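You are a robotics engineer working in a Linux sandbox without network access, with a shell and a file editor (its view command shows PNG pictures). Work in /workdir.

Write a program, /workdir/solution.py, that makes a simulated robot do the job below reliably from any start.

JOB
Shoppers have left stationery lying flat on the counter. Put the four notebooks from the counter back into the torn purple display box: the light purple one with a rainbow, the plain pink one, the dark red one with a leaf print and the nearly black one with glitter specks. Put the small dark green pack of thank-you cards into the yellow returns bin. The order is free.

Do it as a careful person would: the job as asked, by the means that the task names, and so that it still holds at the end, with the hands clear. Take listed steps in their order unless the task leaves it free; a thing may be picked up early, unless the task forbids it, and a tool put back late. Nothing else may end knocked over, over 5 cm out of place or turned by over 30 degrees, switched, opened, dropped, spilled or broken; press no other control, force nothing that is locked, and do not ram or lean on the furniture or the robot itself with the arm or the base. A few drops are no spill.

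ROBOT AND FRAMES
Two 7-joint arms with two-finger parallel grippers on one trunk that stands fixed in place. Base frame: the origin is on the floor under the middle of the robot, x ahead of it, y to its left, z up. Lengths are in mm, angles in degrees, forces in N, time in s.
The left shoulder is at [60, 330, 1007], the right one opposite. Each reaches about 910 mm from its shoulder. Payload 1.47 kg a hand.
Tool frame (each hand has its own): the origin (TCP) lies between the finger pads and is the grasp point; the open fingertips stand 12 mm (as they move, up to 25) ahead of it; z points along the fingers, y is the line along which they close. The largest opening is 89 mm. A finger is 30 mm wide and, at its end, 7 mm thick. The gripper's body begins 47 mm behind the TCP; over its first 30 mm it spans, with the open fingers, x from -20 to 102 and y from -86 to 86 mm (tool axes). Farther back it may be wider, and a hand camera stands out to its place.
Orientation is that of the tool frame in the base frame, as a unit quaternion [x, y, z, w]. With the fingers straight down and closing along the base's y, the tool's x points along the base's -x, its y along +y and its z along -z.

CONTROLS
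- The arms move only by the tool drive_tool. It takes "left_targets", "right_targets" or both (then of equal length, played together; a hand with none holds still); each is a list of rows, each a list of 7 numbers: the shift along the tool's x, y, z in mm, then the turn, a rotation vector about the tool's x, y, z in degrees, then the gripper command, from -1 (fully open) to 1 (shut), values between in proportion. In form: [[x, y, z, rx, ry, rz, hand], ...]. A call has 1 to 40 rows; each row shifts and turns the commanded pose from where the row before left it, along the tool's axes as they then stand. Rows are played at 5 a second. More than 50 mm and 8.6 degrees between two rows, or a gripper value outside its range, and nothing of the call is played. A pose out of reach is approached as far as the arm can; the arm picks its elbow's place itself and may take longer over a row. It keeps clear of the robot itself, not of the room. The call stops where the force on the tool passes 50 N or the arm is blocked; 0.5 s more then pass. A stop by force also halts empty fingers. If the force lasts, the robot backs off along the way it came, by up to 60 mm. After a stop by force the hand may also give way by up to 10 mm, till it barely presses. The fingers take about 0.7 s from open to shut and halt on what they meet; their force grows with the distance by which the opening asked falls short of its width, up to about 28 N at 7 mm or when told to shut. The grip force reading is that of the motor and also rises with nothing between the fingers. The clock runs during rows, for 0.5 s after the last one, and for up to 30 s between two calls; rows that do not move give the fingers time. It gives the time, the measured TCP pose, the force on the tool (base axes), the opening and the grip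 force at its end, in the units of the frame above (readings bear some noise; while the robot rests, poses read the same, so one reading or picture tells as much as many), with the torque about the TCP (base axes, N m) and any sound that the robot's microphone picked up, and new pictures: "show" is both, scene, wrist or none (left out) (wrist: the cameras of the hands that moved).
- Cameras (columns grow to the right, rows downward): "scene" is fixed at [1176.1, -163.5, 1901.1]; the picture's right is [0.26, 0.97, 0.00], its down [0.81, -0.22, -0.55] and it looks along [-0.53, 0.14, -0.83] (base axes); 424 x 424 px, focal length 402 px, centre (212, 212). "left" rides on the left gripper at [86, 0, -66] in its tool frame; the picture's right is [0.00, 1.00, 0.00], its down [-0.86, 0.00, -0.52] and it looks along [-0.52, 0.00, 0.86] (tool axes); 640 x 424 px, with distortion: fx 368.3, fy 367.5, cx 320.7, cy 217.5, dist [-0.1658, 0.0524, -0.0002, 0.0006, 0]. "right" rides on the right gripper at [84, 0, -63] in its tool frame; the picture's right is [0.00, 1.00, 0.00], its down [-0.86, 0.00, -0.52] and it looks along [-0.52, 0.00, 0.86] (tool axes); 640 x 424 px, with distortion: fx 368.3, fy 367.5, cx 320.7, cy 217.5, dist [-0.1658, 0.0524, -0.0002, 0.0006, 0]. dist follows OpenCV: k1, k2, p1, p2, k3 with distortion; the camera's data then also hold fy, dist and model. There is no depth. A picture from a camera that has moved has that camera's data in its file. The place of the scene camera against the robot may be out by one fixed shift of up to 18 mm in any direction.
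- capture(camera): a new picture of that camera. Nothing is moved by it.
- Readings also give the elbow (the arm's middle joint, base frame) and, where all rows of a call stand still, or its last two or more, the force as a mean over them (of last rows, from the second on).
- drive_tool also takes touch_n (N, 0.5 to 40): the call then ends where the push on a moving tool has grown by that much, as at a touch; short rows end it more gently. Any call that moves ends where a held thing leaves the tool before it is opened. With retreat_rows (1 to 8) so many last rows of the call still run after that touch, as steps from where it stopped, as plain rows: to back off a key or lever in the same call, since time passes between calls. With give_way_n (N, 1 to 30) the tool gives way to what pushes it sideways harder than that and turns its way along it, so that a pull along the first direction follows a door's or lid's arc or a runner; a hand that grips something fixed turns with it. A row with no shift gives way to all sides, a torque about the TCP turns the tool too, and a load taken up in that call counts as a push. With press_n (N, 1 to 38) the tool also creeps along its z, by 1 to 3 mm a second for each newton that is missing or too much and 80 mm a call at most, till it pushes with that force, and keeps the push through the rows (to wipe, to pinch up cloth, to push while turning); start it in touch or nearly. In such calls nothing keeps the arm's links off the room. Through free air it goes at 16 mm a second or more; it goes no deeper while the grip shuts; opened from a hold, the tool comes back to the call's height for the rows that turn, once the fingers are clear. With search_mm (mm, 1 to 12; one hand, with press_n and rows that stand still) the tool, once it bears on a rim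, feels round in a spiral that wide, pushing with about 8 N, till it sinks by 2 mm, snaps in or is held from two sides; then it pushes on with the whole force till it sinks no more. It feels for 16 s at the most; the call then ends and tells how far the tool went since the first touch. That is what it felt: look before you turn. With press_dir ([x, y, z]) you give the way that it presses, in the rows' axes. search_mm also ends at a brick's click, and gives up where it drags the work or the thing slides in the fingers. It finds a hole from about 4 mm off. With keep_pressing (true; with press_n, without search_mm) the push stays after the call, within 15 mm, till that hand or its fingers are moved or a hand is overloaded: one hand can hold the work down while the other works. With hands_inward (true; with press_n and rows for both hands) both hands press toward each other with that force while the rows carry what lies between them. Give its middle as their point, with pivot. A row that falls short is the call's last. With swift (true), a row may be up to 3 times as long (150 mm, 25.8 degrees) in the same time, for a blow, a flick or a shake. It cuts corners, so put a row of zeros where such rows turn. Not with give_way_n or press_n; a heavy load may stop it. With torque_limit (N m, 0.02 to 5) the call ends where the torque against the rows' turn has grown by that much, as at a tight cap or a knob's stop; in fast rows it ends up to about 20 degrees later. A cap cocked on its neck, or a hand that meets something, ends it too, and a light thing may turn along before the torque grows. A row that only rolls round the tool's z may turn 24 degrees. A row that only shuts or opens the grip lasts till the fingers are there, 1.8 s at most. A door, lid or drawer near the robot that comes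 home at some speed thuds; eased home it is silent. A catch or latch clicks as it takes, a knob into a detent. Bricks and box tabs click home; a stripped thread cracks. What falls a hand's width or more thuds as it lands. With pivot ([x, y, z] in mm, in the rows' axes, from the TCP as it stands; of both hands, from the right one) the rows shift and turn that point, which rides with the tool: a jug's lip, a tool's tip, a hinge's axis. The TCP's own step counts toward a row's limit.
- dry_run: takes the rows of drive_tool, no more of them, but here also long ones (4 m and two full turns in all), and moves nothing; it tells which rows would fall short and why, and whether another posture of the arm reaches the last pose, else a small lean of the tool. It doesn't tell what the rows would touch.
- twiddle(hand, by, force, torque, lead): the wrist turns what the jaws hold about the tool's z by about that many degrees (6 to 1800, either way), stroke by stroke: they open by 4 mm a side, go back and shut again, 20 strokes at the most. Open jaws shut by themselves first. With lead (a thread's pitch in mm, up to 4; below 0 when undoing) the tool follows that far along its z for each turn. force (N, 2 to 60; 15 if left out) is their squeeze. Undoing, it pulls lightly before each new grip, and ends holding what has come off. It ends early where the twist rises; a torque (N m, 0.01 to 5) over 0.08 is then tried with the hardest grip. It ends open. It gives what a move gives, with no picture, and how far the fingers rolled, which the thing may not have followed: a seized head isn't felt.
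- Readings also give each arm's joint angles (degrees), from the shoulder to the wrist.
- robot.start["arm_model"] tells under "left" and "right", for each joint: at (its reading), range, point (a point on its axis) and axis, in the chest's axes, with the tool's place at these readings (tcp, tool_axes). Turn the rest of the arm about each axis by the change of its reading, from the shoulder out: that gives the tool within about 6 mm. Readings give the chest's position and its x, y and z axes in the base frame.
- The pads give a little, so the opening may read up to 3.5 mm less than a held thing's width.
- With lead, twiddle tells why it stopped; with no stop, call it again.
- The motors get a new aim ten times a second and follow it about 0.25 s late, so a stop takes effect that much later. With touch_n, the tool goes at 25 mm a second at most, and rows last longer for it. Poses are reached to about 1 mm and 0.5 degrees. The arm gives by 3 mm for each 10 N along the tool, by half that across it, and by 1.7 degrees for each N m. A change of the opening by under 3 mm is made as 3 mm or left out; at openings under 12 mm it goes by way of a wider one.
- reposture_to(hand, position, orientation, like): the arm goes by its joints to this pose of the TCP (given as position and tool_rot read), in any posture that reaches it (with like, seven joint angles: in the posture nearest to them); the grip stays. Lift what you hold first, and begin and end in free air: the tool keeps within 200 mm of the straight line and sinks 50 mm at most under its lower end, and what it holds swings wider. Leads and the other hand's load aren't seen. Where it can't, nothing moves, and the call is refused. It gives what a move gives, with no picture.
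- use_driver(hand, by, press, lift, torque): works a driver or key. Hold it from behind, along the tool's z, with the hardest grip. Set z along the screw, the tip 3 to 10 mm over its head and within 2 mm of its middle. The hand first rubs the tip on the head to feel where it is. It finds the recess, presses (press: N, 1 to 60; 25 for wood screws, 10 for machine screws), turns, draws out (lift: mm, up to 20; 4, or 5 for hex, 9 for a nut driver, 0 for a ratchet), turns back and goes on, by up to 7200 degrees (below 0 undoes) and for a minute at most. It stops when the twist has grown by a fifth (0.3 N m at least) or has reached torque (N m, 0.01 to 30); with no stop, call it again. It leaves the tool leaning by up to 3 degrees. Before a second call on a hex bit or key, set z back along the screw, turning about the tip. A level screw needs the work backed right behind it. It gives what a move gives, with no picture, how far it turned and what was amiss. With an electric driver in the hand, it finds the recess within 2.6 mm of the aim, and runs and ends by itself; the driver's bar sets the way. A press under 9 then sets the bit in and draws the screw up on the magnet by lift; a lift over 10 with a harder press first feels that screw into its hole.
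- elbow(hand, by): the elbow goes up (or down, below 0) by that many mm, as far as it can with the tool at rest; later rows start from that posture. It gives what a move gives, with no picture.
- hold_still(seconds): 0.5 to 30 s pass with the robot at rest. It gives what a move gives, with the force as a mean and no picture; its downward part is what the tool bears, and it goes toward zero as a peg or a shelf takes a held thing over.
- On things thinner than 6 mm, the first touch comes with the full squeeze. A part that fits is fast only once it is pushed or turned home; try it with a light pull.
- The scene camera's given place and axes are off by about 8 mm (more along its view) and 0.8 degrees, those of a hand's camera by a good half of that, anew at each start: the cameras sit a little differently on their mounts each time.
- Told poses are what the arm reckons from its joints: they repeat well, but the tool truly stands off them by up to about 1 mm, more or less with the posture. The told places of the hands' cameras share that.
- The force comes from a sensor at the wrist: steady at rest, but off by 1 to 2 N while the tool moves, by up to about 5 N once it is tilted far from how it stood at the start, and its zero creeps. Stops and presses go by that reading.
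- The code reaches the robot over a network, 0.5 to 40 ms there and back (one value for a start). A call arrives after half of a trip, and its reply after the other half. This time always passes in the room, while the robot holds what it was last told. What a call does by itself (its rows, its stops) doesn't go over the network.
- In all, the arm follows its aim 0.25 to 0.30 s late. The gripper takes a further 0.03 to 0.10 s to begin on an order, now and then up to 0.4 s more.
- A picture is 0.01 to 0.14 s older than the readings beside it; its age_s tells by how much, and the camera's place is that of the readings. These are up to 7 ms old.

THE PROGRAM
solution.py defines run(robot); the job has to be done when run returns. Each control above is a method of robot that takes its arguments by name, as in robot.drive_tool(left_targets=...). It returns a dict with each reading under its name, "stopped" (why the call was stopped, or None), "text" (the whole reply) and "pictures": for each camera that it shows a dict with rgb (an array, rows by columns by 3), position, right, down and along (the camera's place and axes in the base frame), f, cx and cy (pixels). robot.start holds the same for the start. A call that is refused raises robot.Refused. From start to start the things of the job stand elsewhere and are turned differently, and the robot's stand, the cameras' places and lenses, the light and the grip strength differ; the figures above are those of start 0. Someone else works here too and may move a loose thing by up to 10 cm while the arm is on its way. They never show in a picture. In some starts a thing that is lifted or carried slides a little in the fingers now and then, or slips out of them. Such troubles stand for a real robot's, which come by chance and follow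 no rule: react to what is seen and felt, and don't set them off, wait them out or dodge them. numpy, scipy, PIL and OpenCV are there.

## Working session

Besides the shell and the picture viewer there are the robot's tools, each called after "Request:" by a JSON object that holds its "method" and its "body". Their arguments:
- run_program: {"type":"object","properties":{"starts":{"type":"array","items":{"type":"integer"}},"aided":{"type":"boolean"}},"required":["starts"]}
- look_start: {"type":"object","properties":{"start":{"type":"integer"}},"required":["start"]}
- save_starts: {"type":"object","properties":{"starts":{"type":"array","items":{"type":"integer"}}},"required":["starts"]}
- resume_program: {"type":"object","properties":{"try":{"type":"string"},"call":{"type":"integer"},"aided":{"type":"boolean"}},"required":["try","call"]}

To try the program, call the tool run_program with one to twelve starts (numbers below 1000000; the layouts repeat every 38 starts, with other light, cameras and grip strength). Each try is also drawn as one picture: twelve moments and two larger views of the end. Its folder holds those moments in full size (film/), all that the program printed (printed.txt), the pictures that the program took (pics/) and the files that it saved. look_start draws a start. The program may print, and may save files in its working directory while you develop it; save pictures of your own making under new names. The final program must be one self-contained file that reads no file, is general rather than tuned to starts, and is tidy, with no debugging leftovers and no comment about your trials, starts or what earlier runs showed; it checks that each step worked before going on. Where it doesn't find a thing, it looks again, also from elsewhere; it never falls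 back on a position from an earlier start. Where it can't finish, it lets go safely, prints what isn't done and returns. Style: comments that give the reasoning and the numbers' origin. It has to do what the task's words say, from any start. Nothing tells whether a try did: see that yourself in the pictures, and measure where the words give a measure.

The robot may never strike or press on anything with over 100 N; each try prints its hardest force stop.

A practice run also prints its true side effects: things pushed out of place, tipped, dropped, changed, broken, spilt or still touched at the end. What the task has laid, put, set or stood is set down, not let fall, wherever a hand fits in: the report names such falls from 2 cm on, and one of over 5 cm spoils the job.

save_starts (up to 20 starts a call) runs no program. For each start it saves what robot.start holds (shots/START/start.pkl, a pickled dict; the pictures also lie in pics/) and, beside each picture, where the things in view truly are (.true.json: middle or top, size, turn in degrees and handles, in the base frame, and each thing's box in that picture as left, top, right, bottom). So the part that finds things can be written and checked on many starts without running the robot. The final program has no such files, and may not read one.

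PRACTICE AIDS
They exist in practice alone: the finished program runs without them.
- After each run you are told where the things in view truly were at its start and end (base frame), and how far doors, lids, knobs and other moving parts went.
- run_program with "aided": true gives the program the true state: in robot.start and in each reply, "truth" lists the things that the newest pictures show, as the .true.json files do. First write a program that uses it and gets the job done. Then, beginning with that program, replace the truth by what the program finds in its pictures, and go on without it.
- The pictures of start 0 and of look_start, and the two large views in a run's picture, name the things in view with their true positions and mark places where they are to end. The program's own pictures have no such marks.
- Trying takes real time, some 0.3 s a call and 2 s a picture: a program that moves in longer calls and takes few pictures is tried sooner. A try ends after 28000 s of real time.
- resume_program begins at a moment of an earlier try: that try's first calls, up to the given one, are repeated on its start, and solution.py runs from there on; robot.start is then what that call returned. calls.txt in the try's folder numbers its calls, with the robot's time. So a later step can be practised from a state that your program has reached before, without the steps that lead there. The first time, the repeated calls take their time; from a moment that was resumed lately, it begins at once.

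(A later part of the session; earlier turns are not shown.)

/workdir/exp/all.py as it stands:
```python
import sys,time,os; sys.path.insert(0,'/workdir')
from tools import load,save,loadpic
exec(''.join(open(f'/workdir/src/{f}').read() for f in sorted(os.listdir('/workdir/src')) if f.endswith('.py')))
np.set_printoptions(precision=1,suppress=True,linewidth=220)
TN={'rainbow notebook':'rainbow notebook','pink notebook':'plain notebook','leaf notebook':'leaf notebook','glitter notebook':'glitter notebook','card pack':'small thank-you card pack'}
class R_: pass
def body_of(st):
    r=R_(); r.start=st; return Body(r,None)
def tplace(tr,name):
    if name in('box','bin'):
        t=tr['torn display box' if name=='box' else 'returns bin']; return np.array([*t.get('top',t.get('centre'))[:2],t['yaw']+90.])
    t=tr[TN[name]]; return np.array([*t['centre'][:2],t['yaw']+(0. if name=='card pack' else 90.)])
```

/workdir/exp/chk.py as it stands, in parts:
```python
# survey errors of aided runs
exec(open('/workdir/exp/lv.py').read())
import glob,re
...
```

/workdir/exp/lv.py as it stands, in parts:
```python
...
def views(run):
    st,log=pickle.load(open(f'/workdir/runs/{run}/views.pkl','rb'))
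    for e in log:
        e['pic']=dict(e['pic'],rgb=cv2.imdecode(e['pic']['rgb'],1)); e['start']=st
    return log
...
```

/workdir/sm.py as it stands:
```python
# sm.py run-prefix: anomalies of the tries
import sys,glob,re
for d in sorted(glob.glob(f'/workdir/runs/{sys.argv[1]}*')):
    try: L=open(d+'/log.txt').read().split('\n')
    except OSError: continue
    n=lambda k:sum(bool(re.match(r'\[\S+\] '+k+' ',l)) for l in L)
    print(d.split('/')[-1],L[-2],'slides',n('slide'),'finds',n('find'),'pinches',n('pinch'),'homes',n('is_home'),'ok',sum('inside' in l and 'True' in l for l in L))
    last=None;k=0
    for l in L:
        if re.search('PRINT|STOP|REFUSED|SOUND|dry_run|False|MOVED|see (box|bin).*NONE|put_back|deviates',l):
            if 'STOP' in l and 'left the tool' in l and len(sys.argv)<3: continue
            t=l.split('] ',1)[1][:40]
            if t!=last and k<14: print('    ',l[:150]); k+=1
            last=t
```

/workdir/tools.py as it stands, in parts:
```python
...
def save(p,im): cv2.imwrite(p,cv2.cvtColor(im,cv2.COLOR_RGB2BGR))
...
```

Request:
{"method": "run_program", "body": {"starts": [115,116,118,119,120,121,122,126,127,128,129,130]}}

```text
start 115: the program ran to its end; ended at 443 s after 253 calls; force stops 0; side effects: none; picture: runs/031_start115/film.png
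truly, at the start (base frame, mm): rainbow notebook middle [297.0, -330.0, 863.0], turned -7.0 degrees; torn display box top [511.0, -240.0, 863.0], turned -90.0 degrees; plain notebook middle [249.0, -79.0, 863.0], turned -77.0 degrees; leaf notebook middle [270.0, -490.0, 863.0], turned -90.0 degrees; glitter notebook middle [293.0, -649.0, 863.0], turned 74.0 degrees; small thank-you card pack middle [250.0, -931.0, 865.0], turned 18.0 degrees; returns bin middle [565.0, -502.0, 902.0], turned 3.0 degrees; pencil tin tray middle [637.0, 158.0, 1225.0], turned -90.0 degrees; torn box flap middle [405.0, -248.0, 870.0], turned to -0.0 degrees (shut 88.0, open 0.0); torn display box middle [510.0, -240.0, 944.0], turned -90.0 degrees; memo pad middle [610.0, 75.0, 926.0], turned -90.0 degrees; memo pad middle [623.0, 71.0, 926.0], turned -90.0 degrees
truly, at the end (base frame, mm): rainbow notebook middle [506.0, -158.0, 936.0], turned 5.0 degrees; torn display box top [511.0, -240.0, 863.0], turned -90.0 degrees; plain notebook middle [514.0, -327.0, 936.0], turned 2.0 degrees; leaf notebook middle [507.0, -146.0, 937.0], turned 5.0 degrees; glitter notebook middle [510.0, -340.0, 937.0], turned -178.0 degrees; small thank-you card pack middle [562.0, -459.0, 868.0], turned -176.0 degrees; returns bin middle [565.0, -502.0, 902.0], turned 3.0 degrees
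truly, parts that move: torn box flap turns from 88 (shut) to 0 (open) degrees: -0 at the start, -0 to -0 on the way, -0 at the end; price checker switch turns from -12 (shut) to 12 (open) degrees: 12 at the start, 12 to 12 on the way, 12 at the end; void key slides from 0 (shut) to 3 (open) mm: -0 at the start, -0 to -0 on the way, -0 at the end; clear key slides from 0 (shut) to 3 (open) mm: -0 at the start, -0 to -0 on the way, -0 at the end; left counter cupboard door turns from 0 (shut) to 108 (open) degrees: 0 at the start, 0 to 0 on the way, 0 at the end; top stock chest drawer slides from 0 (shut) to 615 (open) mm: 0 at the start, 0 to 0 on the way, 0 at the end; second stock chest drawer slides from 0 (shut) to 615 (open) mm: 0 at the start, 0 to 0 on the way, 0 at the end; right counter cupboard door turns from 0 (shut) to 108 (open) degrees: 0 at the start, 0 to 0 on the way, 0 at the end

start 116: the program ran to its end; ended at 433 s after 258 calls; force stops 0; side effects: none; picture: runs/031_start116/film.png
truly, at the start (base frame, mm): rainbow notebook middle [394.0, 36.0, 863.0], turned 122.0 degrees; plain notebook middle [247.0, 167.0, 863.0], turned 50.0 degrees; leaf notebook middle [512.0, -68.0, 863.0], turned 134.0 degrees; glitter notebook middle [640.0, -209.0, 863.0], turned -41.0 degrees; small thank-you card pack middle [807.0, -322.0, 865.0], turned -90.0 degrees; returns bin middle [754.0, 112.0, 902.0], turned 125.0 degrees; torn display box middle [491.0, 209.0, 944.0], turned 139.0 degrees; torn box flap middle [554.0, 293.0, 870.0], turned to -0.0 degrees (shut 88.0, open 0.0)
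truly, at the end (base frame, mm): rainbow notebook middle [555.0, 155.0, 936.0], turned 53.0 degrees; plain notebook middle [422.0, 262.0, 936.0], turned 50.0 degrees; leaf notebook middle [414.0, 271.0, 937.0], turned -130.0 degrees; glitter notebook middle [565.0, 148.0, 937.0], turned 53.0 degrees; small thank-you card pack middle [788.0, 139.0, 868.0], turned -55.0 degrees; returns bin middle [754.0, 112.0, 902.0], turned 125.0 degrees
truly, parts that move: torn box flap turns from 88 (shut) to 0 (open) degrees: -0 at the start, -0 to -0 on the way, -0 at the end; price checker switch turns from -12 (shut) to 12 (open) degrees: 12 at the start, 12 to 12 on the way, 12 at the end; void key slides from 0 (shut) to 3 (open) mm: -0 at the start, -0 to -0 on the way, -0 at the end; clear key slides from 0 (shut) to 3 (open) mm: -0 at the start, -0 to -0 on the way, -0 at the end; print key slides from 0 (shut) to 3 (open) mm: -0 at the start, -0 to -0 on the way, -0 at the end; left counter cupboard door turns from 0 (shut) to 108 (open) degrees: 0 at the start, 0 to 0 on the way, 0 at the end; top stock chest drawer slides from 0 (shut) to 615 (open) mm: 0 at the start, 0 to 0 on the way, 0 at the end; second stock chest drawer slides from 0 (shut) to 615 (open) mm: 0 at the start, 0 to 0 on the way, 0 at the end

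start 118: the program ran to its end; ended at 477 s after 284 calls; force stops 0; side effects: none; picture: runs/031_start118/film.png
truly, at the start (base frame, mm): rainbow notebook middle [337.0, 112.0, 863.0], turned 86.0 degrees; torn display box top [595.0, 293.0, 863.0], turned -86.0 degrees; plain notebook middle [336.0, 246.0, 863.0], turned -88.0 degrees; leaf notebook middle [370.0, -40.0, 863.0], turned -90.0 degrees; glitter notebook middle [397.0, -182.0, 863.0], turned 99.0 degrees; small thank-you card pack middle [476.0, -459.0, 865.0], turned -165.0 degrees; returns bin middle [572.0, 23.0, 902.0], turned 98.0 degrees
truly, at the end (base frame, mm): rainbow notebook middle [608.0, 206.0, 936.0], turned -174.0 degrees; torn display box top [595.0, 292.0, 863.0], turned -86.0 degrees; plain notebook middle [606.0, 195.0, 937.0], turned -174.0 degrees; leaf notebook middle [606.0, 218.0, 935.0], turned 6.0 degrees; glitter notebook middle [604.0, 230.0, 933.0], turned -174.0 degrees; small thank-you card pack middle [609.0, 38.0, 868.0], turned 102.0 degrees; returns bin middle [572.0, 23.0, 902.0], turned 98.0 degrees
truly, parts that move: torn box flap turns from 88 (shut) to 0 (open) degrees: -0 at the start, -0 to -0 on the way, -0 at the end; price checker switch turns from -12 (shut) to 12 (open) degrees: 12 at the start, 12 to 12 on the way, 12 at the end; void key slides from 0 (shut) to 3 (open) mm: -0 at the start, -0 to -0 on the way, -0 at the end; top stock chest drawer slides from 0 (shut) to 615 (open) mm: 0 at the start, 0 to 0 on the way, 0 at the end; second stock chest drawer slides from 0 (shut) to 615 (open) mm: 0 at the start, 0 to 0 on the way, 0 at the end; clear key slides from 0 (shut) to 3 (open) mm: -0 at the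 start, -0 to -0 on the way, -0 at the end; left counter cupboard door turns from 0 (shut) to 108 (open) degrees: 0 at the start, 0 to 0 on the way, 0 at the end; label printer lid turns from 0 (shut) to 110 (open) degrees: -0 at the start, -0 to -0 on the way, -0 at the end

start 119: the program ran to its end; ended at 450 s after 258 calls; force stops 0; side effects: none; picture: runs/031_start119/film.png
truly, at the start (base frame, mm): rainbow notebook middle [274.0, -243.0, 863.0], turned -96.0 degrees; torn display box top [511.0, -190.0, 863.0], turned -90.0 degrees; plain notebook middle [292.0, -96.0, 863.0], turned -87.0 degrees; leaf notebook middle [284.0, -454.0, 863.0], turned -93.0 degrees; glitter notebook middle [270.0, -590.0, 863.0], turned -90.0 degrees; small thank-you card pack middle [280.0, -728.0, 865.0], turned 52.0 degrees; returns bin middle [520.0, -448.0, 902.0], turned -76.0 degrees; torn box flap middle [405.0, -198.0, 870.0], turned to -0.0 degrees (shut 88.0, open 0.0); torn display box middle [510.0, -190.0, 944.0], turned -90.0 degrees; memo pad middle [610.0, 125.0, 926.0], turned -90.0 degrees; memo pad middle [623.0, 121.0, 926.0], turned -90.0 degrees
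truly, at the end (base frame, mm): rainbow notebook middle [501.0, -105.0, 937.0], turned -177.0 degrees; torn display box top [511.0, -190.0, 863.0], turned -90.0 degrees; plain notebook middle [514.0, -274.0, 935.0], turned -178.0 degrees; leaf notebook middle [511.0, -93.0, 938.0], turned 3.0 degrees; glitter notebook middle [517.0, -287.0, 937.0], turned 2.0 degrees; small thank-you card pack middle [563.0, -439.0, 868.0], turned 104.0 degrees; returns bin middle [521.0, -448.0, 902.0], turned -76.0 degrees
truly, parts that move: torn box flap turns from 88 (shut) to 0 (open) degrees: -0 at the start, -0 to -0 on the way, -0 at the end; price checker switch turns from -12 (shut) to 12 (open) degrees: 12 at the start, 12 to 12 on the way, 12 at the end; void key slides from 0 (shut) to 3 (open) mm: -0 at the start, -0 to -0 on the way, -0 at the end; clear key slides from 0 (shut) to 3 (open) mm: -0 at the start, -0 to -0 on the way, -0 at the end; left counter cupboard door turns from 0 (shut) to 108 (open) degrees: 0 at the start, 0 to 0 on the way, 0 at the end; top stock chest drawer slides from 0 (shut) to 615 (open) mm: 0 at the start, 0 to 0 on the way, 0 at the end; second stock chest drawer slides from 0 (shut) to 615 (open) mm: 0 at the start, 0 to 0 on the way, 0 at the end; right counter cupboard door turns from 0 (shut) to 108 (open) degrees: 0 at the start, 0 to 0 on the way, 0 at the end

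start 120: the program ran to its end; ended at 446 s after 263 calls; force stops 0; side effects: none; picture: runs/031_start120/film.png
truly, at the start (base frame, mm): rainbow notebook middle [390.0, 249.0, 863.0], turned -6.0 degrees; torn display box top [611.0, 310.0, 863.0], turned -90.0 degrees; plain notebook middle [352.0, 438.0, 863.0], turned -120.0 degrees; leaf notebook middle [337.0, 64.0, 863.0], turned -4.0 degrees; glitter notebook middle [359.0, -123.0, 863.0], turned 13.0 degrees; small thank-you card pack middle [347.0, -483.0, 865.0], turned 8.0 degrees; returns bin middle [714.0, 53.0, 902.0], turned 3.0 degrees; price checker switch middle [556.0, -113.0, 899.0], turned to 12.0 degrees (shut -12.0, open 12.0)
truly, at the end (base frame, mm): rainbow notebook middle [611.0, 210.0, 937.0], turned 2.0 degrees; torn display box top [611.0, 311.0, 863.0], turned -90.0 degrees; plain notebook middle [597.0, 404.0, 937.0], turned -177.0 degrees; leaf notebook middle [609.0, 395.0, 937.0], turned 3.0 degrees; glitter notebook middle [618.0, 222.0, 936.0], turned 2.0 degrees; small thank-you card pack middle [732.0, 20.0, 868.0], turned 93.0 degrees; returns bin middle [716.0, 53.0, 902.0], turned 3.0 degrees
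truly, parts that move: price checker switch turns from -12 (shut) to 12 (open) degrees: 12 at the start, 12 to 12 on the way, 12 at the end; torn box flap turns from 88 (shut) to 0 (open) degrees: -0 at the start, -0 to -0 on the way, -0 at the end; top stock chest drawer slides from 0 (shut) to 615 (open) mm: 0 at the start, 0 to 0 on the way, 0 at the end; void key slides from 0 (shut) to 3 (open) mm: -0 at the start, -0 to -0 on the way, -0 at the end; clear key slides from 0 (shut) to 3 (open) mm: -0 at the start, -0 to -0 on the way, -0 at the end; second stock chest drawer slides from 0 (shut) to 615 (open) mm: 0 at the start, 0 to 0 on the way, 0 at the end; print key slides from 0 (shut) to 3 (open) mm: -0 at the start, -0 to -0 on the way, -0 at the end; left counter cupboard door turns from 0 (shut) to 108 (open) degrees: 0 at the start, 0 to 0 on the way, 0 at the end
card pack: the card pack is not in the right hand

start 121: the program ran to its end; ended at 448 s after 275 calls; force stops 0; side effects: none; picture: runs/031_start121/film.png
truly, at the start (base frame, mm): rainbow notebook middle [339.0, 129.0, 863.0], turned -31.0 degrees; torn display box top [611.0, 210.0, 863.0], turned -90.0 degrees; plain notebook middle [343.0, 359.0, 863.0], turned -67.0 degrees; leaf notebook middle [370.0, -40.0, 863.0], turned -90.0 degrees; glitter notebook middle [370.0, -190.0, 863.0], turned -90.0 degrees; small thank-you card pack middle [509.0, -538.0, 865.0], turned 140.0 degrees; returns bin middle [561.0, -47.0, 902.0], turned -93.0 degrees
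truly, at the end (base frame, mm): rainbow notebook middle [605.0, 302.0, 936.0], turned 5.0 degrees; torn display box top [611.0, 210.0, 863.0], turned -90.0 degrees; plain notebook middle [614.0, 111.0, 937.0], turned -179.0 degrees; leaf notebook middle [613.0, 123.0, 936.0], turned 1.0 degrees; glitter notebook middle [607.0, 294.0, 936.0], turned -175.0 degrees; small thank-you card pack middle [595.0, -47.0, 868.0], turned 96.0 degrees; returns bin middle [561.0, -47.0, 902.0], turned -93.0 degrees
truly, parts that move: torn box flap turns from 88 (shut) to 0 (open) degrees: -0 at the start, -0 to -0 on the way, -0 at the end; price checker switch turns from -12 (shut) to 12 (open) degrees: 12 at the start, 12 to 12 on the way, 12 at the end; void key slides from 0 (shut) to 3 (open) mm: -0 at the start, -0 to -0 on the way, -0 at the end; clear key slides from 0 (shut) to 3 (open) mm: -0 at the start, -0 to -0 on the way, -0 at the end; top stock chest drawer slides from 0 (shut) to 615 (open) mm: 0 at the start, 0 to 0 on the way, 0 at the end; second stock chest drawer slides from 0 (shut) to 615 (open) mm: 0 at the start, 0 to 0 on the way, 0 at the end; left counter cupboard door turns from 0 (shut) to 108 (open) degrees: 0 at the start, 0 to 0 on the way, 0 at the end; print key slides from 0 (shut) to 3 (open) mm: -0 at the start, -0 to -0 on the way, -0 at the end

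start 122: the program ran to its end; ended at 598 s after 347 calls; force stops 0; side effects: none; picture: runs/031_start122/film.png
truly, at the start (base frame, mm): rainbow notebook middle [318.0, 196.0, 863.0], turned -89.0 degrees; torn display box top [561.0, 260.0, 863.0], turned -90.0 degrees; plain notebook middle [285.0, 415.0, 863.0], turned 143.0 degrees; leaf notebook middle [320.0, 10.0, 863.0], turned -90.0 degrees; glitter notebook middle [324.0, -150.0, 863.0], turned -43.0 degrees; small thank-you card pack middle [416.0, -523.0, 865.0], turned 35.0 degrees; returns bin middle [621.0, -6.0, 902.0], turned 179.0 degrees; price checker switch middle [506.0, -163.0, 899.0], turned to 12.0 degrees (shut -12.0, open 12.0); void key middle [506.0, -240.0, 898.0], slid to -0.0 (shut 0.0, open 3.0); clear key middle [506.0, -300.0, 898.0], slid to -0.0 (shut 0.0, open 3.0)
truly, at the end (base frame, mm): rainbow notebook middle [559.0, 342.0, 936.0], turned -177.0 degrees; torn display box top [561.0, 260.0, 863.0], turned -90.0 degrees; plain notebook middle [563.0, 160.0, 937.0], turned -178.0 degrees; leaf notebook middle [573.0, 174.0, 936.0], turned -178.0 degrees; glitter notebook middle [553.0, 354.0, 937.0], turned 3.0 degrees; small thank-you card pack middle [620.0, 38.0, 868.0], turned -1.0 degrees; returns bin middle [621.0, -5.0, 902.0], turned 179.0 degrees
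truly, parts that move: price checker switch turns from -12 (shut) to 12 (open) degrees: 12 at the start, 12 to 12 on the way, 12 at the end; void key slides from 0 (shut) to 3 (open) mm: -0 at the start, -0 to -0 on the way, -0 at the end; clear key slides from 0 (shut) to 3 (open) mm: -0 at the start, -0 to -0 on the way, -0 at the end; torn box flap turns from 88 (shut) to 0 (open) degrees: -0 at the start, -0 to -0 on the way, -0 at the end; second stock chest drawer slides from 0 (shut) to 615 (open) mm: 0 at the start, 0 to 0 on the way, 0 at the end; top stock chest drawer slides from 0 (shut) to 615 (open) mm: 0 at the start, 0 to 0 on the way, 0 at the end; left counter cupboard door turns from 0 (shut) to 108 (open) degrees: 0 at the start, 0 to 0 on the way, 0 at the end; print key slides from 0 (shut) to 3 (open) mm: -0 at the start, -0 to -0 on the way, -0 at the end
rainbow notebook: the rainbow notebook is not in the left hand
rainbow notebook: the rainbow notebook is not in the left hand

start 126: the program ran to its end; ended at 497 s after 273 calls; force stops 0; side effects: none; picture: runs/031_start126/film.png
truly, at the start (base frame, mm): rainbow notebook middle [310.0, 270.0, 863.0], turned -90.0 degrees; torn display box top [522.0, 395.0, 863.0], turned -100.0 degrees; plain notebook middle [282.0, 412.0, 863.0], turned 84.0 degrees; leaf notebook middle [271.0, 99.0, 863.0], turned -178.0 degrees; glitter notebook middle [377.0, -75.0, 863.0], turned 93.0 degrees; small thank-you card pack middle [316.0, -439.0, 865.0], turned -110.0 degrees; returns bin middle [560.0, 97.0, 902.0], turned -1.0 degrees; price checker switch middle [506.0, -63.0, 899.0], turned to 12.0 degrees (shut -12.0, open 12.0); void key middle [506.0,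 -140.0, 898.0], slid to -0.0 (shut 0.0, open 3.0); clear key middle [506.0, -200.0, 898.0], slid to -0.0 (shut 0.0, open 3.0)
truly, at the end (base frame, mm): rainbow notebook middle [533.0, 489.0, 937.0], turned 174.0 degrees; torn display box top [522.0, 395.0, 863.0], turned -100.0 degrees; plain notebook middle [511.0, 297.0, 937.0], turned -8.0 degrees; leaf notebook middle [517.0, 309.0, 936.0], turned -8.0 degrees; glitter notebook middle [528.0, 478.0, 936.0], turned 174.0 degrees; small thank-you card pack middle [569.0, 142.0, 868.0], turned 179.0 degrees; returns bin middle [560.0, 99.0, 902.0], turned -1.0 degrees
truly, parts that move: price checker switch turns from -12 (shut) to 12 (open) degrees: 12 at the start, 12 to 12 on the way, 12 at the end; void key slides from 0 (shut) to 3 (open) mm: -0 at the start, -0 to -0 on the way, -0 at the end; clear key slides from 0 (shut) to 3 (open) mm: -0 at the start, -0 to -0 on the way, -0 at the end; torn box flap turns from 88 (shut) to 0 (open) degrees: -0 at the start, -0 to -0 on the way, -0 at the end; top stock chest drawer slides from 0 (shut) to 615 (open) mm: 0 at the start, 0 to 0 on the way, 0 at the end; second stock chest drawer slides from 0 (shut) to 615 (open) mm: 0 at the start, 0 to 0 on the way, 0 at the end; left counter cupboard door turns from 0 (shut) to 108 (open) degrees: 0 at the start, 0 to 0 on the way, 0 at the end; print key slides from 0 (shut) to 3 (open) mm: -0 at the start, -0 to -0 on the way, -0 at the end

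start 127: the program ran to its end; ended at 460 s after 253 calls; force stops 0; side effects: none; picture: runs/031_start127/film.png
truly, at the start (base frame, mm): rainbow notebook middle [494.0, 37.0, 863.0], turned -82.0 degrees; torn display box top [602.0, 263.0, 863.0], turned -45.0 degrees; plain notebook middle [320.0, 165.0, 863.0], turned -68.0 degrees; leaf notebook middle [608.0, -85.0, 863.0], turned -45.0 degrees; glitter notebook middle [690.0, -195.0, 863.0], turned 140.0 degrees; small thank-you card pack middle [858.0, -360.0, 865.0], turned 53.0 degrees; returns bin middle [764.0, 71.0, 902.0], turned -45.0 degrees; torn box flap middle [532.0, 181.0, 870.0], turned to -0.0 degrees (shut 88.0, open 0.0); torn display box middle [601.0, 262.0, 944.0], turned -45.0 degrees
truly, at the end (base frame, mm): rainbow notebook middle [666.0, 202.0, 936.0], turned -133.0 degrees; torn display box top [602.0, 262.0, 863.0], turned -45.0 degrees; plain notebook middle [675.0, 196.0, 937.0], turned 47.0 degrees; leaf notebook middle [535.0, 330.0, 937.0], turned -131.0 degrees; glitter notebook middle [660.0, 215.0, 935.0], turned 47.0 degrees; small thank-you card pack middle [784.0, 90.0, 868.0], turned 122.0 degrees; returns bin middle [764.0, 71.0, 902.0], turned -45.0 degrees
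truly, parts that move: torn box flap turns from 88 (shut) to 0 (open) degrees: -0 at the start, -0 to -0 on the way, -0 at the end; price checker switch turns from -12 (shut) to 12 (open) degrees: 12 at the start, 12 to 12 on the way, 12 at the end; void key slides from 0 (shut) to 3 (open) mm: -0 at the start, -0 to -0 on the way, -0 at the end; clear key slides from 0 (shut) to 3 (open) mm: -0 at the start, -0 to -0 on the way, -0 at the end; top stock chest drawer slides from 0 (shut) to 615 (open) mm: 0 at the start, 0 to 0 on the way, 0 at the end; second stock chest drawer slides from 0 (shut) to 615 (open) mm: 0 at the start, 0 to 0 on the way, 0 at the end; left counter cupboard door turns from 0 (shut) to 108 (open) degrees: 0 at the start, 0 to 0 on the way, 0 at the end

start 128: the program ran to its end; ended at 458 s after 265 calls; force stops 0; side effects: none; picture: runs/031_start128/film.png
truly, at the start (base frame, mm): rainbow notebook middle [440.0, 21.0, 863.0], turned -32.0 degrees; torn display box top [566.0, 227.0, 863.0], turned -45.0 degrees; plain notebook middle [295.0, 124.0, 863.0], turned 93.0 degrees; leaf notebook middle [547.0, -131.0, 863.0], turned 115.0 degrees; glitter notebook middle [714.0, -237.0, 863.0], turned -60.0 degrees; small thank-you card pack middle [851.0, -350.0, 865.0], turned -179.0 degrees; returns bin middle [774.0, 79.0, 902.0], turned 144.0 degrees; torn box flap middle [497.0, 146.0, 870.0], turned to -0.0 degrees (shut 88.0, open 0.0); torn display box middle [566.0, 227.0, 944.0], turned -45.0 degrees
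truly, at the end (base frame, mm): rainbow notebook middle [631.0, 167.0, 936.0], turned -133.0 degrees; torn display box top [566.0, 227.0, 863.0], turned -45.0 degrees; plain notebook middle [497.0, 291.0, 937.0], turned 49.0 degrees; leaf notebook middle [640.0, 160.0, 937.0], turned 47.0 degrees; glitter notebook middle [624.0, 176.0, 935.0], turned -133.0 degrees; small thank-you card pack middle [801.0, 117.0, 868.0], turned 143.0 degrees; returns bin middle [777.0, 82.0, 902.0], turned 144.0 degrees; memo pad middle [414.0, 520.0, 926.0], turned -45.0 degrees; memo pad middle [426.0, 526.0, 926.0], turned -45.0 degrees; memo pad middle [432.0, 538.0, 926.0], turned -45.0 degrees; memo pad box middle [413.0, 538.0, 916.0], turned -45.0 degrees; memo pad middle [444.0, 544.0, 926.0], turned -45.0 degrees; torn display box middle [566.0, 226.0, 944.0], turned -45.0 degrees; memo pad middle [450.0, 556.0, 926.0], turned -45.0 degrees; torn box flap middle [497.0, 146.0, 870.0], turned to -0.0 degrees (shut 88.0, open 0.0); sealed pencil tin middle [374.0, 598.0, 1184.0], turned -52.0 degrees
truly, parts that move: torn box flap turns from 88 (shut) to 0 (open) degrees: -0 at the start, -0 to -0 on the way, -0 at the end; top stock chest drawer slides from 0 (shut) to 615 (open) mm: 0 at the start, 0 to 0 on the way, 0 at the end; price checker switch turns from -12 (shut) to 12 (open) degrees: 12 at the start, 12 to 12 on the way, 12 at the end; void key slides from 0 (shut) to 3 (open) mm: -0 at the start, -0 to -0 on the way, -0 at the end; clear key slides from 0 (shut) to 3 (open) mm: -0 at the start, -0 to -0 on the way, -0 at the end; second stock chest drawer slides from 0 (shut) to 615 (open) mm: 0 at the start, 0 to 0 on the way, 0 at the end; left counter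 cupboard door turns from 0 (shut) to 108 (open) degrees: 0 at the start, 0 to 0 on the way, 0 at the end; third stock chest drawer slides from 0 (shut) to 615 (open) mm: 0 at the start, 0 to 0 on the way, 0 at the end

start 129: the program ran to its end; ended at 481 s after 277 calls; force stops 0; side effects: none; picture: runs/031_start129/film.png
truly, at the start (base frame, mm): rainbow notebook middle [455.0, 12.0, 863.0], turned -141.0 degrees; torn display box top [566.0, 227.0, 863.0], turned -45.0 degrees; plain notebook middle [257.0, 144.0, 863.0], turned -144.0 degrees; leaf notebook middle [573.0, -120.0, 863.0], turned -45.0 degrees; glitter notebook middle [679.0, -226.0, 863.0], turned -45.0 degrees; small thank-you card pack middle [825.0, -249.0, 865.0], turned 132.0 degrees; returns bin middle [735.0, 29.0, 902.0], turned 119.0 degrees
truly, at the end (base frame, mm): rainbow notebook middle [635.0, 155.0, 937.0], turned -133.0 degrees; torn display box top [566.0, 227.0, 863.0], turned -45.0 degrees; plain notebook middle [495.0, 284.0, 936.0], turned -132.0 degrees; leaf notebook middle [634.0, 174.0, 936.0], turned -133.0 degrees; glitter notebook middle [624.0, 179.0, 935.0], turned -133.0 degrees; small thank-you card pack middle [773.0, 52.0, 868.0], turned 119.0 degrees; returns bin middle [736.0, 29.0, 902.0], turned 119.0 degrees
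truly, parts that move: torn box flap turns from 88 (shut) to 0 (open) degrees: -0 at the start, -0 to -0 on the way, -0 at the end; price checker switch turns from -12 (shut) to 12 (open) degrees: 12 at the start, 12 to 12 on the way, 12 at the end; void key slides from 0 (shut) to 3 (open) mm: -0 at the start, -0 to -0 on the way, -0 at the end; clear key slides from 0 (shut) to 3 (open) mm: -0 at the start, -0 to -0 on the way, -0 at the end; top stock chest drawer slides from 0 (shut) to 615 (open) mm: 0 at the start, 0 to 0 on the way, 0 at the end; second stock chest drawer slides from 0 (shut) to 615 (open) mm: 0 at the start, 0 to 0 on the way, 0 at the end; left counter cupboard door turns from 0 (shut) to 108 (open) degrees: 0 at the start, 0 to 0 on the way, 0 at the end; right counter cupboard door turns from 0 (shut) to 108 (open) degrees: 0 at the start, 0 to 0 on the way, 0 at the end

start 130: the program ran to its end; ended at 427 s after 254 calls; force stops 0; side effects: none; picture: runs/031_start130/film.png
truly, at the start (base frame, mm): rainbow notebook middle [247.0, -263.0, 863.0], turned -178.0 degrees; plain notebook middle [239.0, -87.0, 863.0], turned -98.0 degrees; leaf notebook middle [246.0, -451.0, 863.0], turned -92.0 degrees; glitter notebook middle [326.0, -613.0, 863.0], turned 168.0 degrees; small thank-you card pack middle [309.0, -891.0, 865.0], turned 147.0 degrees; returns bin middle [586.0, -447.0, 902.0], turned -95.0 degrees; pencil tin tray middle [637.0, 208.0, 1225.0], turned -90.0 degrees; torn display box middle [450.0, -190.0, 944.0], turned 83.0 degrees; sealed pencil tin middle [648.0, 294.0, 1183.0], turned -98.0 degrees
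truly, at the end (base frame, mm): plain notebook middle [453.0, -105.0, 936.0], turned 175.0 degrees; glitter notebook middle [457.0, -93.0, 937.0], turned -5.0 degrees; small thank-you card pack middle [630.0, -451.0, 868.0], turned 85.0 degrees; returns bin middle [587.0, -447.0, 902.0], turned -95.0 degrees
truly, parts that move: torn box flap turns from 88 (shut) to 0 (open) degrees: -0 at the start, -0 to -0 on the way, -0 at the end; price checker switch turns from -12 (shut) to 12 (open) degrees: 12 at the start, 12 to 12 on the way, 12 at the end; void key slides from 0 (shut) to 3 (open) mm: -0 at the start, -0 to -0 on the way, -0 at the end; clear key slides from 0 (shut) to 3 (open) mm: -0 at the start, -0 to -0 on the way, -0 at the end; left counter cupboard door turns from 0 (shut) to 108 (open) degrees: 0 at the start, 0 to 0 on the way, 0 at the end; top stock chest drawer slides from 0 (shut) to 615 (open) mm: 0 at the start, 0 to 0 on the way, 0 at the end; second stock chest drawer slides from 0 (shut) to 615 (open) mm: 0 at the start, 0 to 0 on the way, 0 at the end; label printer lid turns from 0 (shut) to 110 (open) degrees: -0 at the start, -0 to -0 on the way, -0 at the end
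```

```bash
cd /workdir; export OMP_NUM_THREADS=1; python3 sm.py 031 | cut -c1-140; cat > exp/ends.py <<'E'
# montage of the last is_home views (box, bin) of runs
exec(open('/workdir/exp/lv.py').read())
import glob,re
ims=[]
for d in sorted(sum((glob.glob(f'/workdir/runs/{a}*/log.txt') for a in sys.argv[1:]),[])):
    run=d.split('/')[-2]; t=open(d).read(); L=views(run)
    for pat in (r'inside \w+ notebook (\d+)',r'inside card pack (\d+)'):
        m=re.findall(pat,t); im=L[int(m[-1])]['pic']['rgb'] if m else np.zeros((424,640,3),np.uint8)
        ims.append(cv2.putText(cv2.resize(im,(224,148),interpolation=cv2.INTER_AREA),run[9:],(3,16),0,.6,(0,0,255),2))
while len(ims)%6: ims.append(ims[0]*0)
save('/workdir/tmp/a.png',np.vstack([np.hstack(ims[i:i+6]) for i in range(0,len(ims),6)]))
E
python3 exp/ends.py 031
```

```text
031_start115 [443|830] end slides 9 finds 0 pinches 5 homes 5 ok 5
     [195|411]   hop deviates right [-29.8   0.6  73.3 129.1 -21.1 119.5  26.8] [ 25.   -0.4 -24.9   0.2   0.   -0.1  -0.5] 1.3s
031_start116 [433|859] end slides 9 finds 0 pinches 5 homes 5 ok 5
     [174|374]   hop deviates left [ 101.2   -1.   -35.2  142.8 -110.6   64.  -111.1] [-27.2   0.   26.9   0.2  -0.2  -0.7   0.1] 1.2s
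     [377|767]   MOVED card pack [47] [ 39.7 -72.1] 0
031_start118 [477|943] end slides 12 finds 0 pinches 5 homes 5 ok 5
     [253|534] REFUSED reposture_to it found no way there; nothing moved
     [333|699]   lies_at glitter notebook 47 False
031_start119 [450|959] end slides 10 finds 0 pinches 5 homes 5 ok 5
031_start120 [446|804] end slides 9 finds 0 pinches 5 homes 5 ok 5
     [42|124]   lies_at pink notebook 11 False
     [44|126]   MOVED pink notebook [12] [ 24.6 -18. ] 0
     [420|765]   SOUND heard: thud
     [422|766] PRINT card pack: the card pack is not in the right hand
     [439|791]   PRINT UPRIGHT card pack [54, 55, 56] near [ 704.4   49.9 1025.8] [711.9  15.4 904.3] [-0.5 -0.  -0.8]
031_start121 [448|918] end slides 12 finds 0 pinches 5 homes 5 ok 5
031_start122 [598|1168] end slides 14 finds 2 pinches 7 homes 5 ok 5
     [175|385] PRINT rainbow notebook: the rainbow notebook is not in the left hand
031_start126 [497|955] end slides 11 finds 0 pinches 5 homes 5 ok 5
     [314|655]   MOVED card pack [40] [34.3 25.8] 0
     [469|914]   hop deviates left [ -33.6   76.   145.3   89.6  -54.2  132.8 -110.5] [-25.2 -20.9 -15.5   3.7  20.2 -20.4 -19.8] 1.8s
031_start127 [460|876] end slides 8 finds 0 pinches 5 homes 5 ok 5
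031_start128 [458|893] end slides 9 finds 0 pinches 5 homes 5 ok 5
     [80|191]   hop deviates left [ 79.    2.3 -24.2 111.9 -31.9  58.2 -64.8] [-23.7  -0.2  24.1  -0.2  -0.9   0.5   0.5] 1.4s
     [82|193]   hop deviates left [ 75.9   0.5 -27.9 104.6 -13.   60.7 -67. ] [-24.8   0.   25.   -0.2  -0.2   0.3   0.3] 1.2s
031_start129 [481|944] end slides 11 finds 0 pinches 5 homes 5 ok 5
     [235|522]   lies_at glitter notebook 31 False
031_start130 [427|796] end slides 9 finds 0 pinches 5 homes 5 ok 5
```

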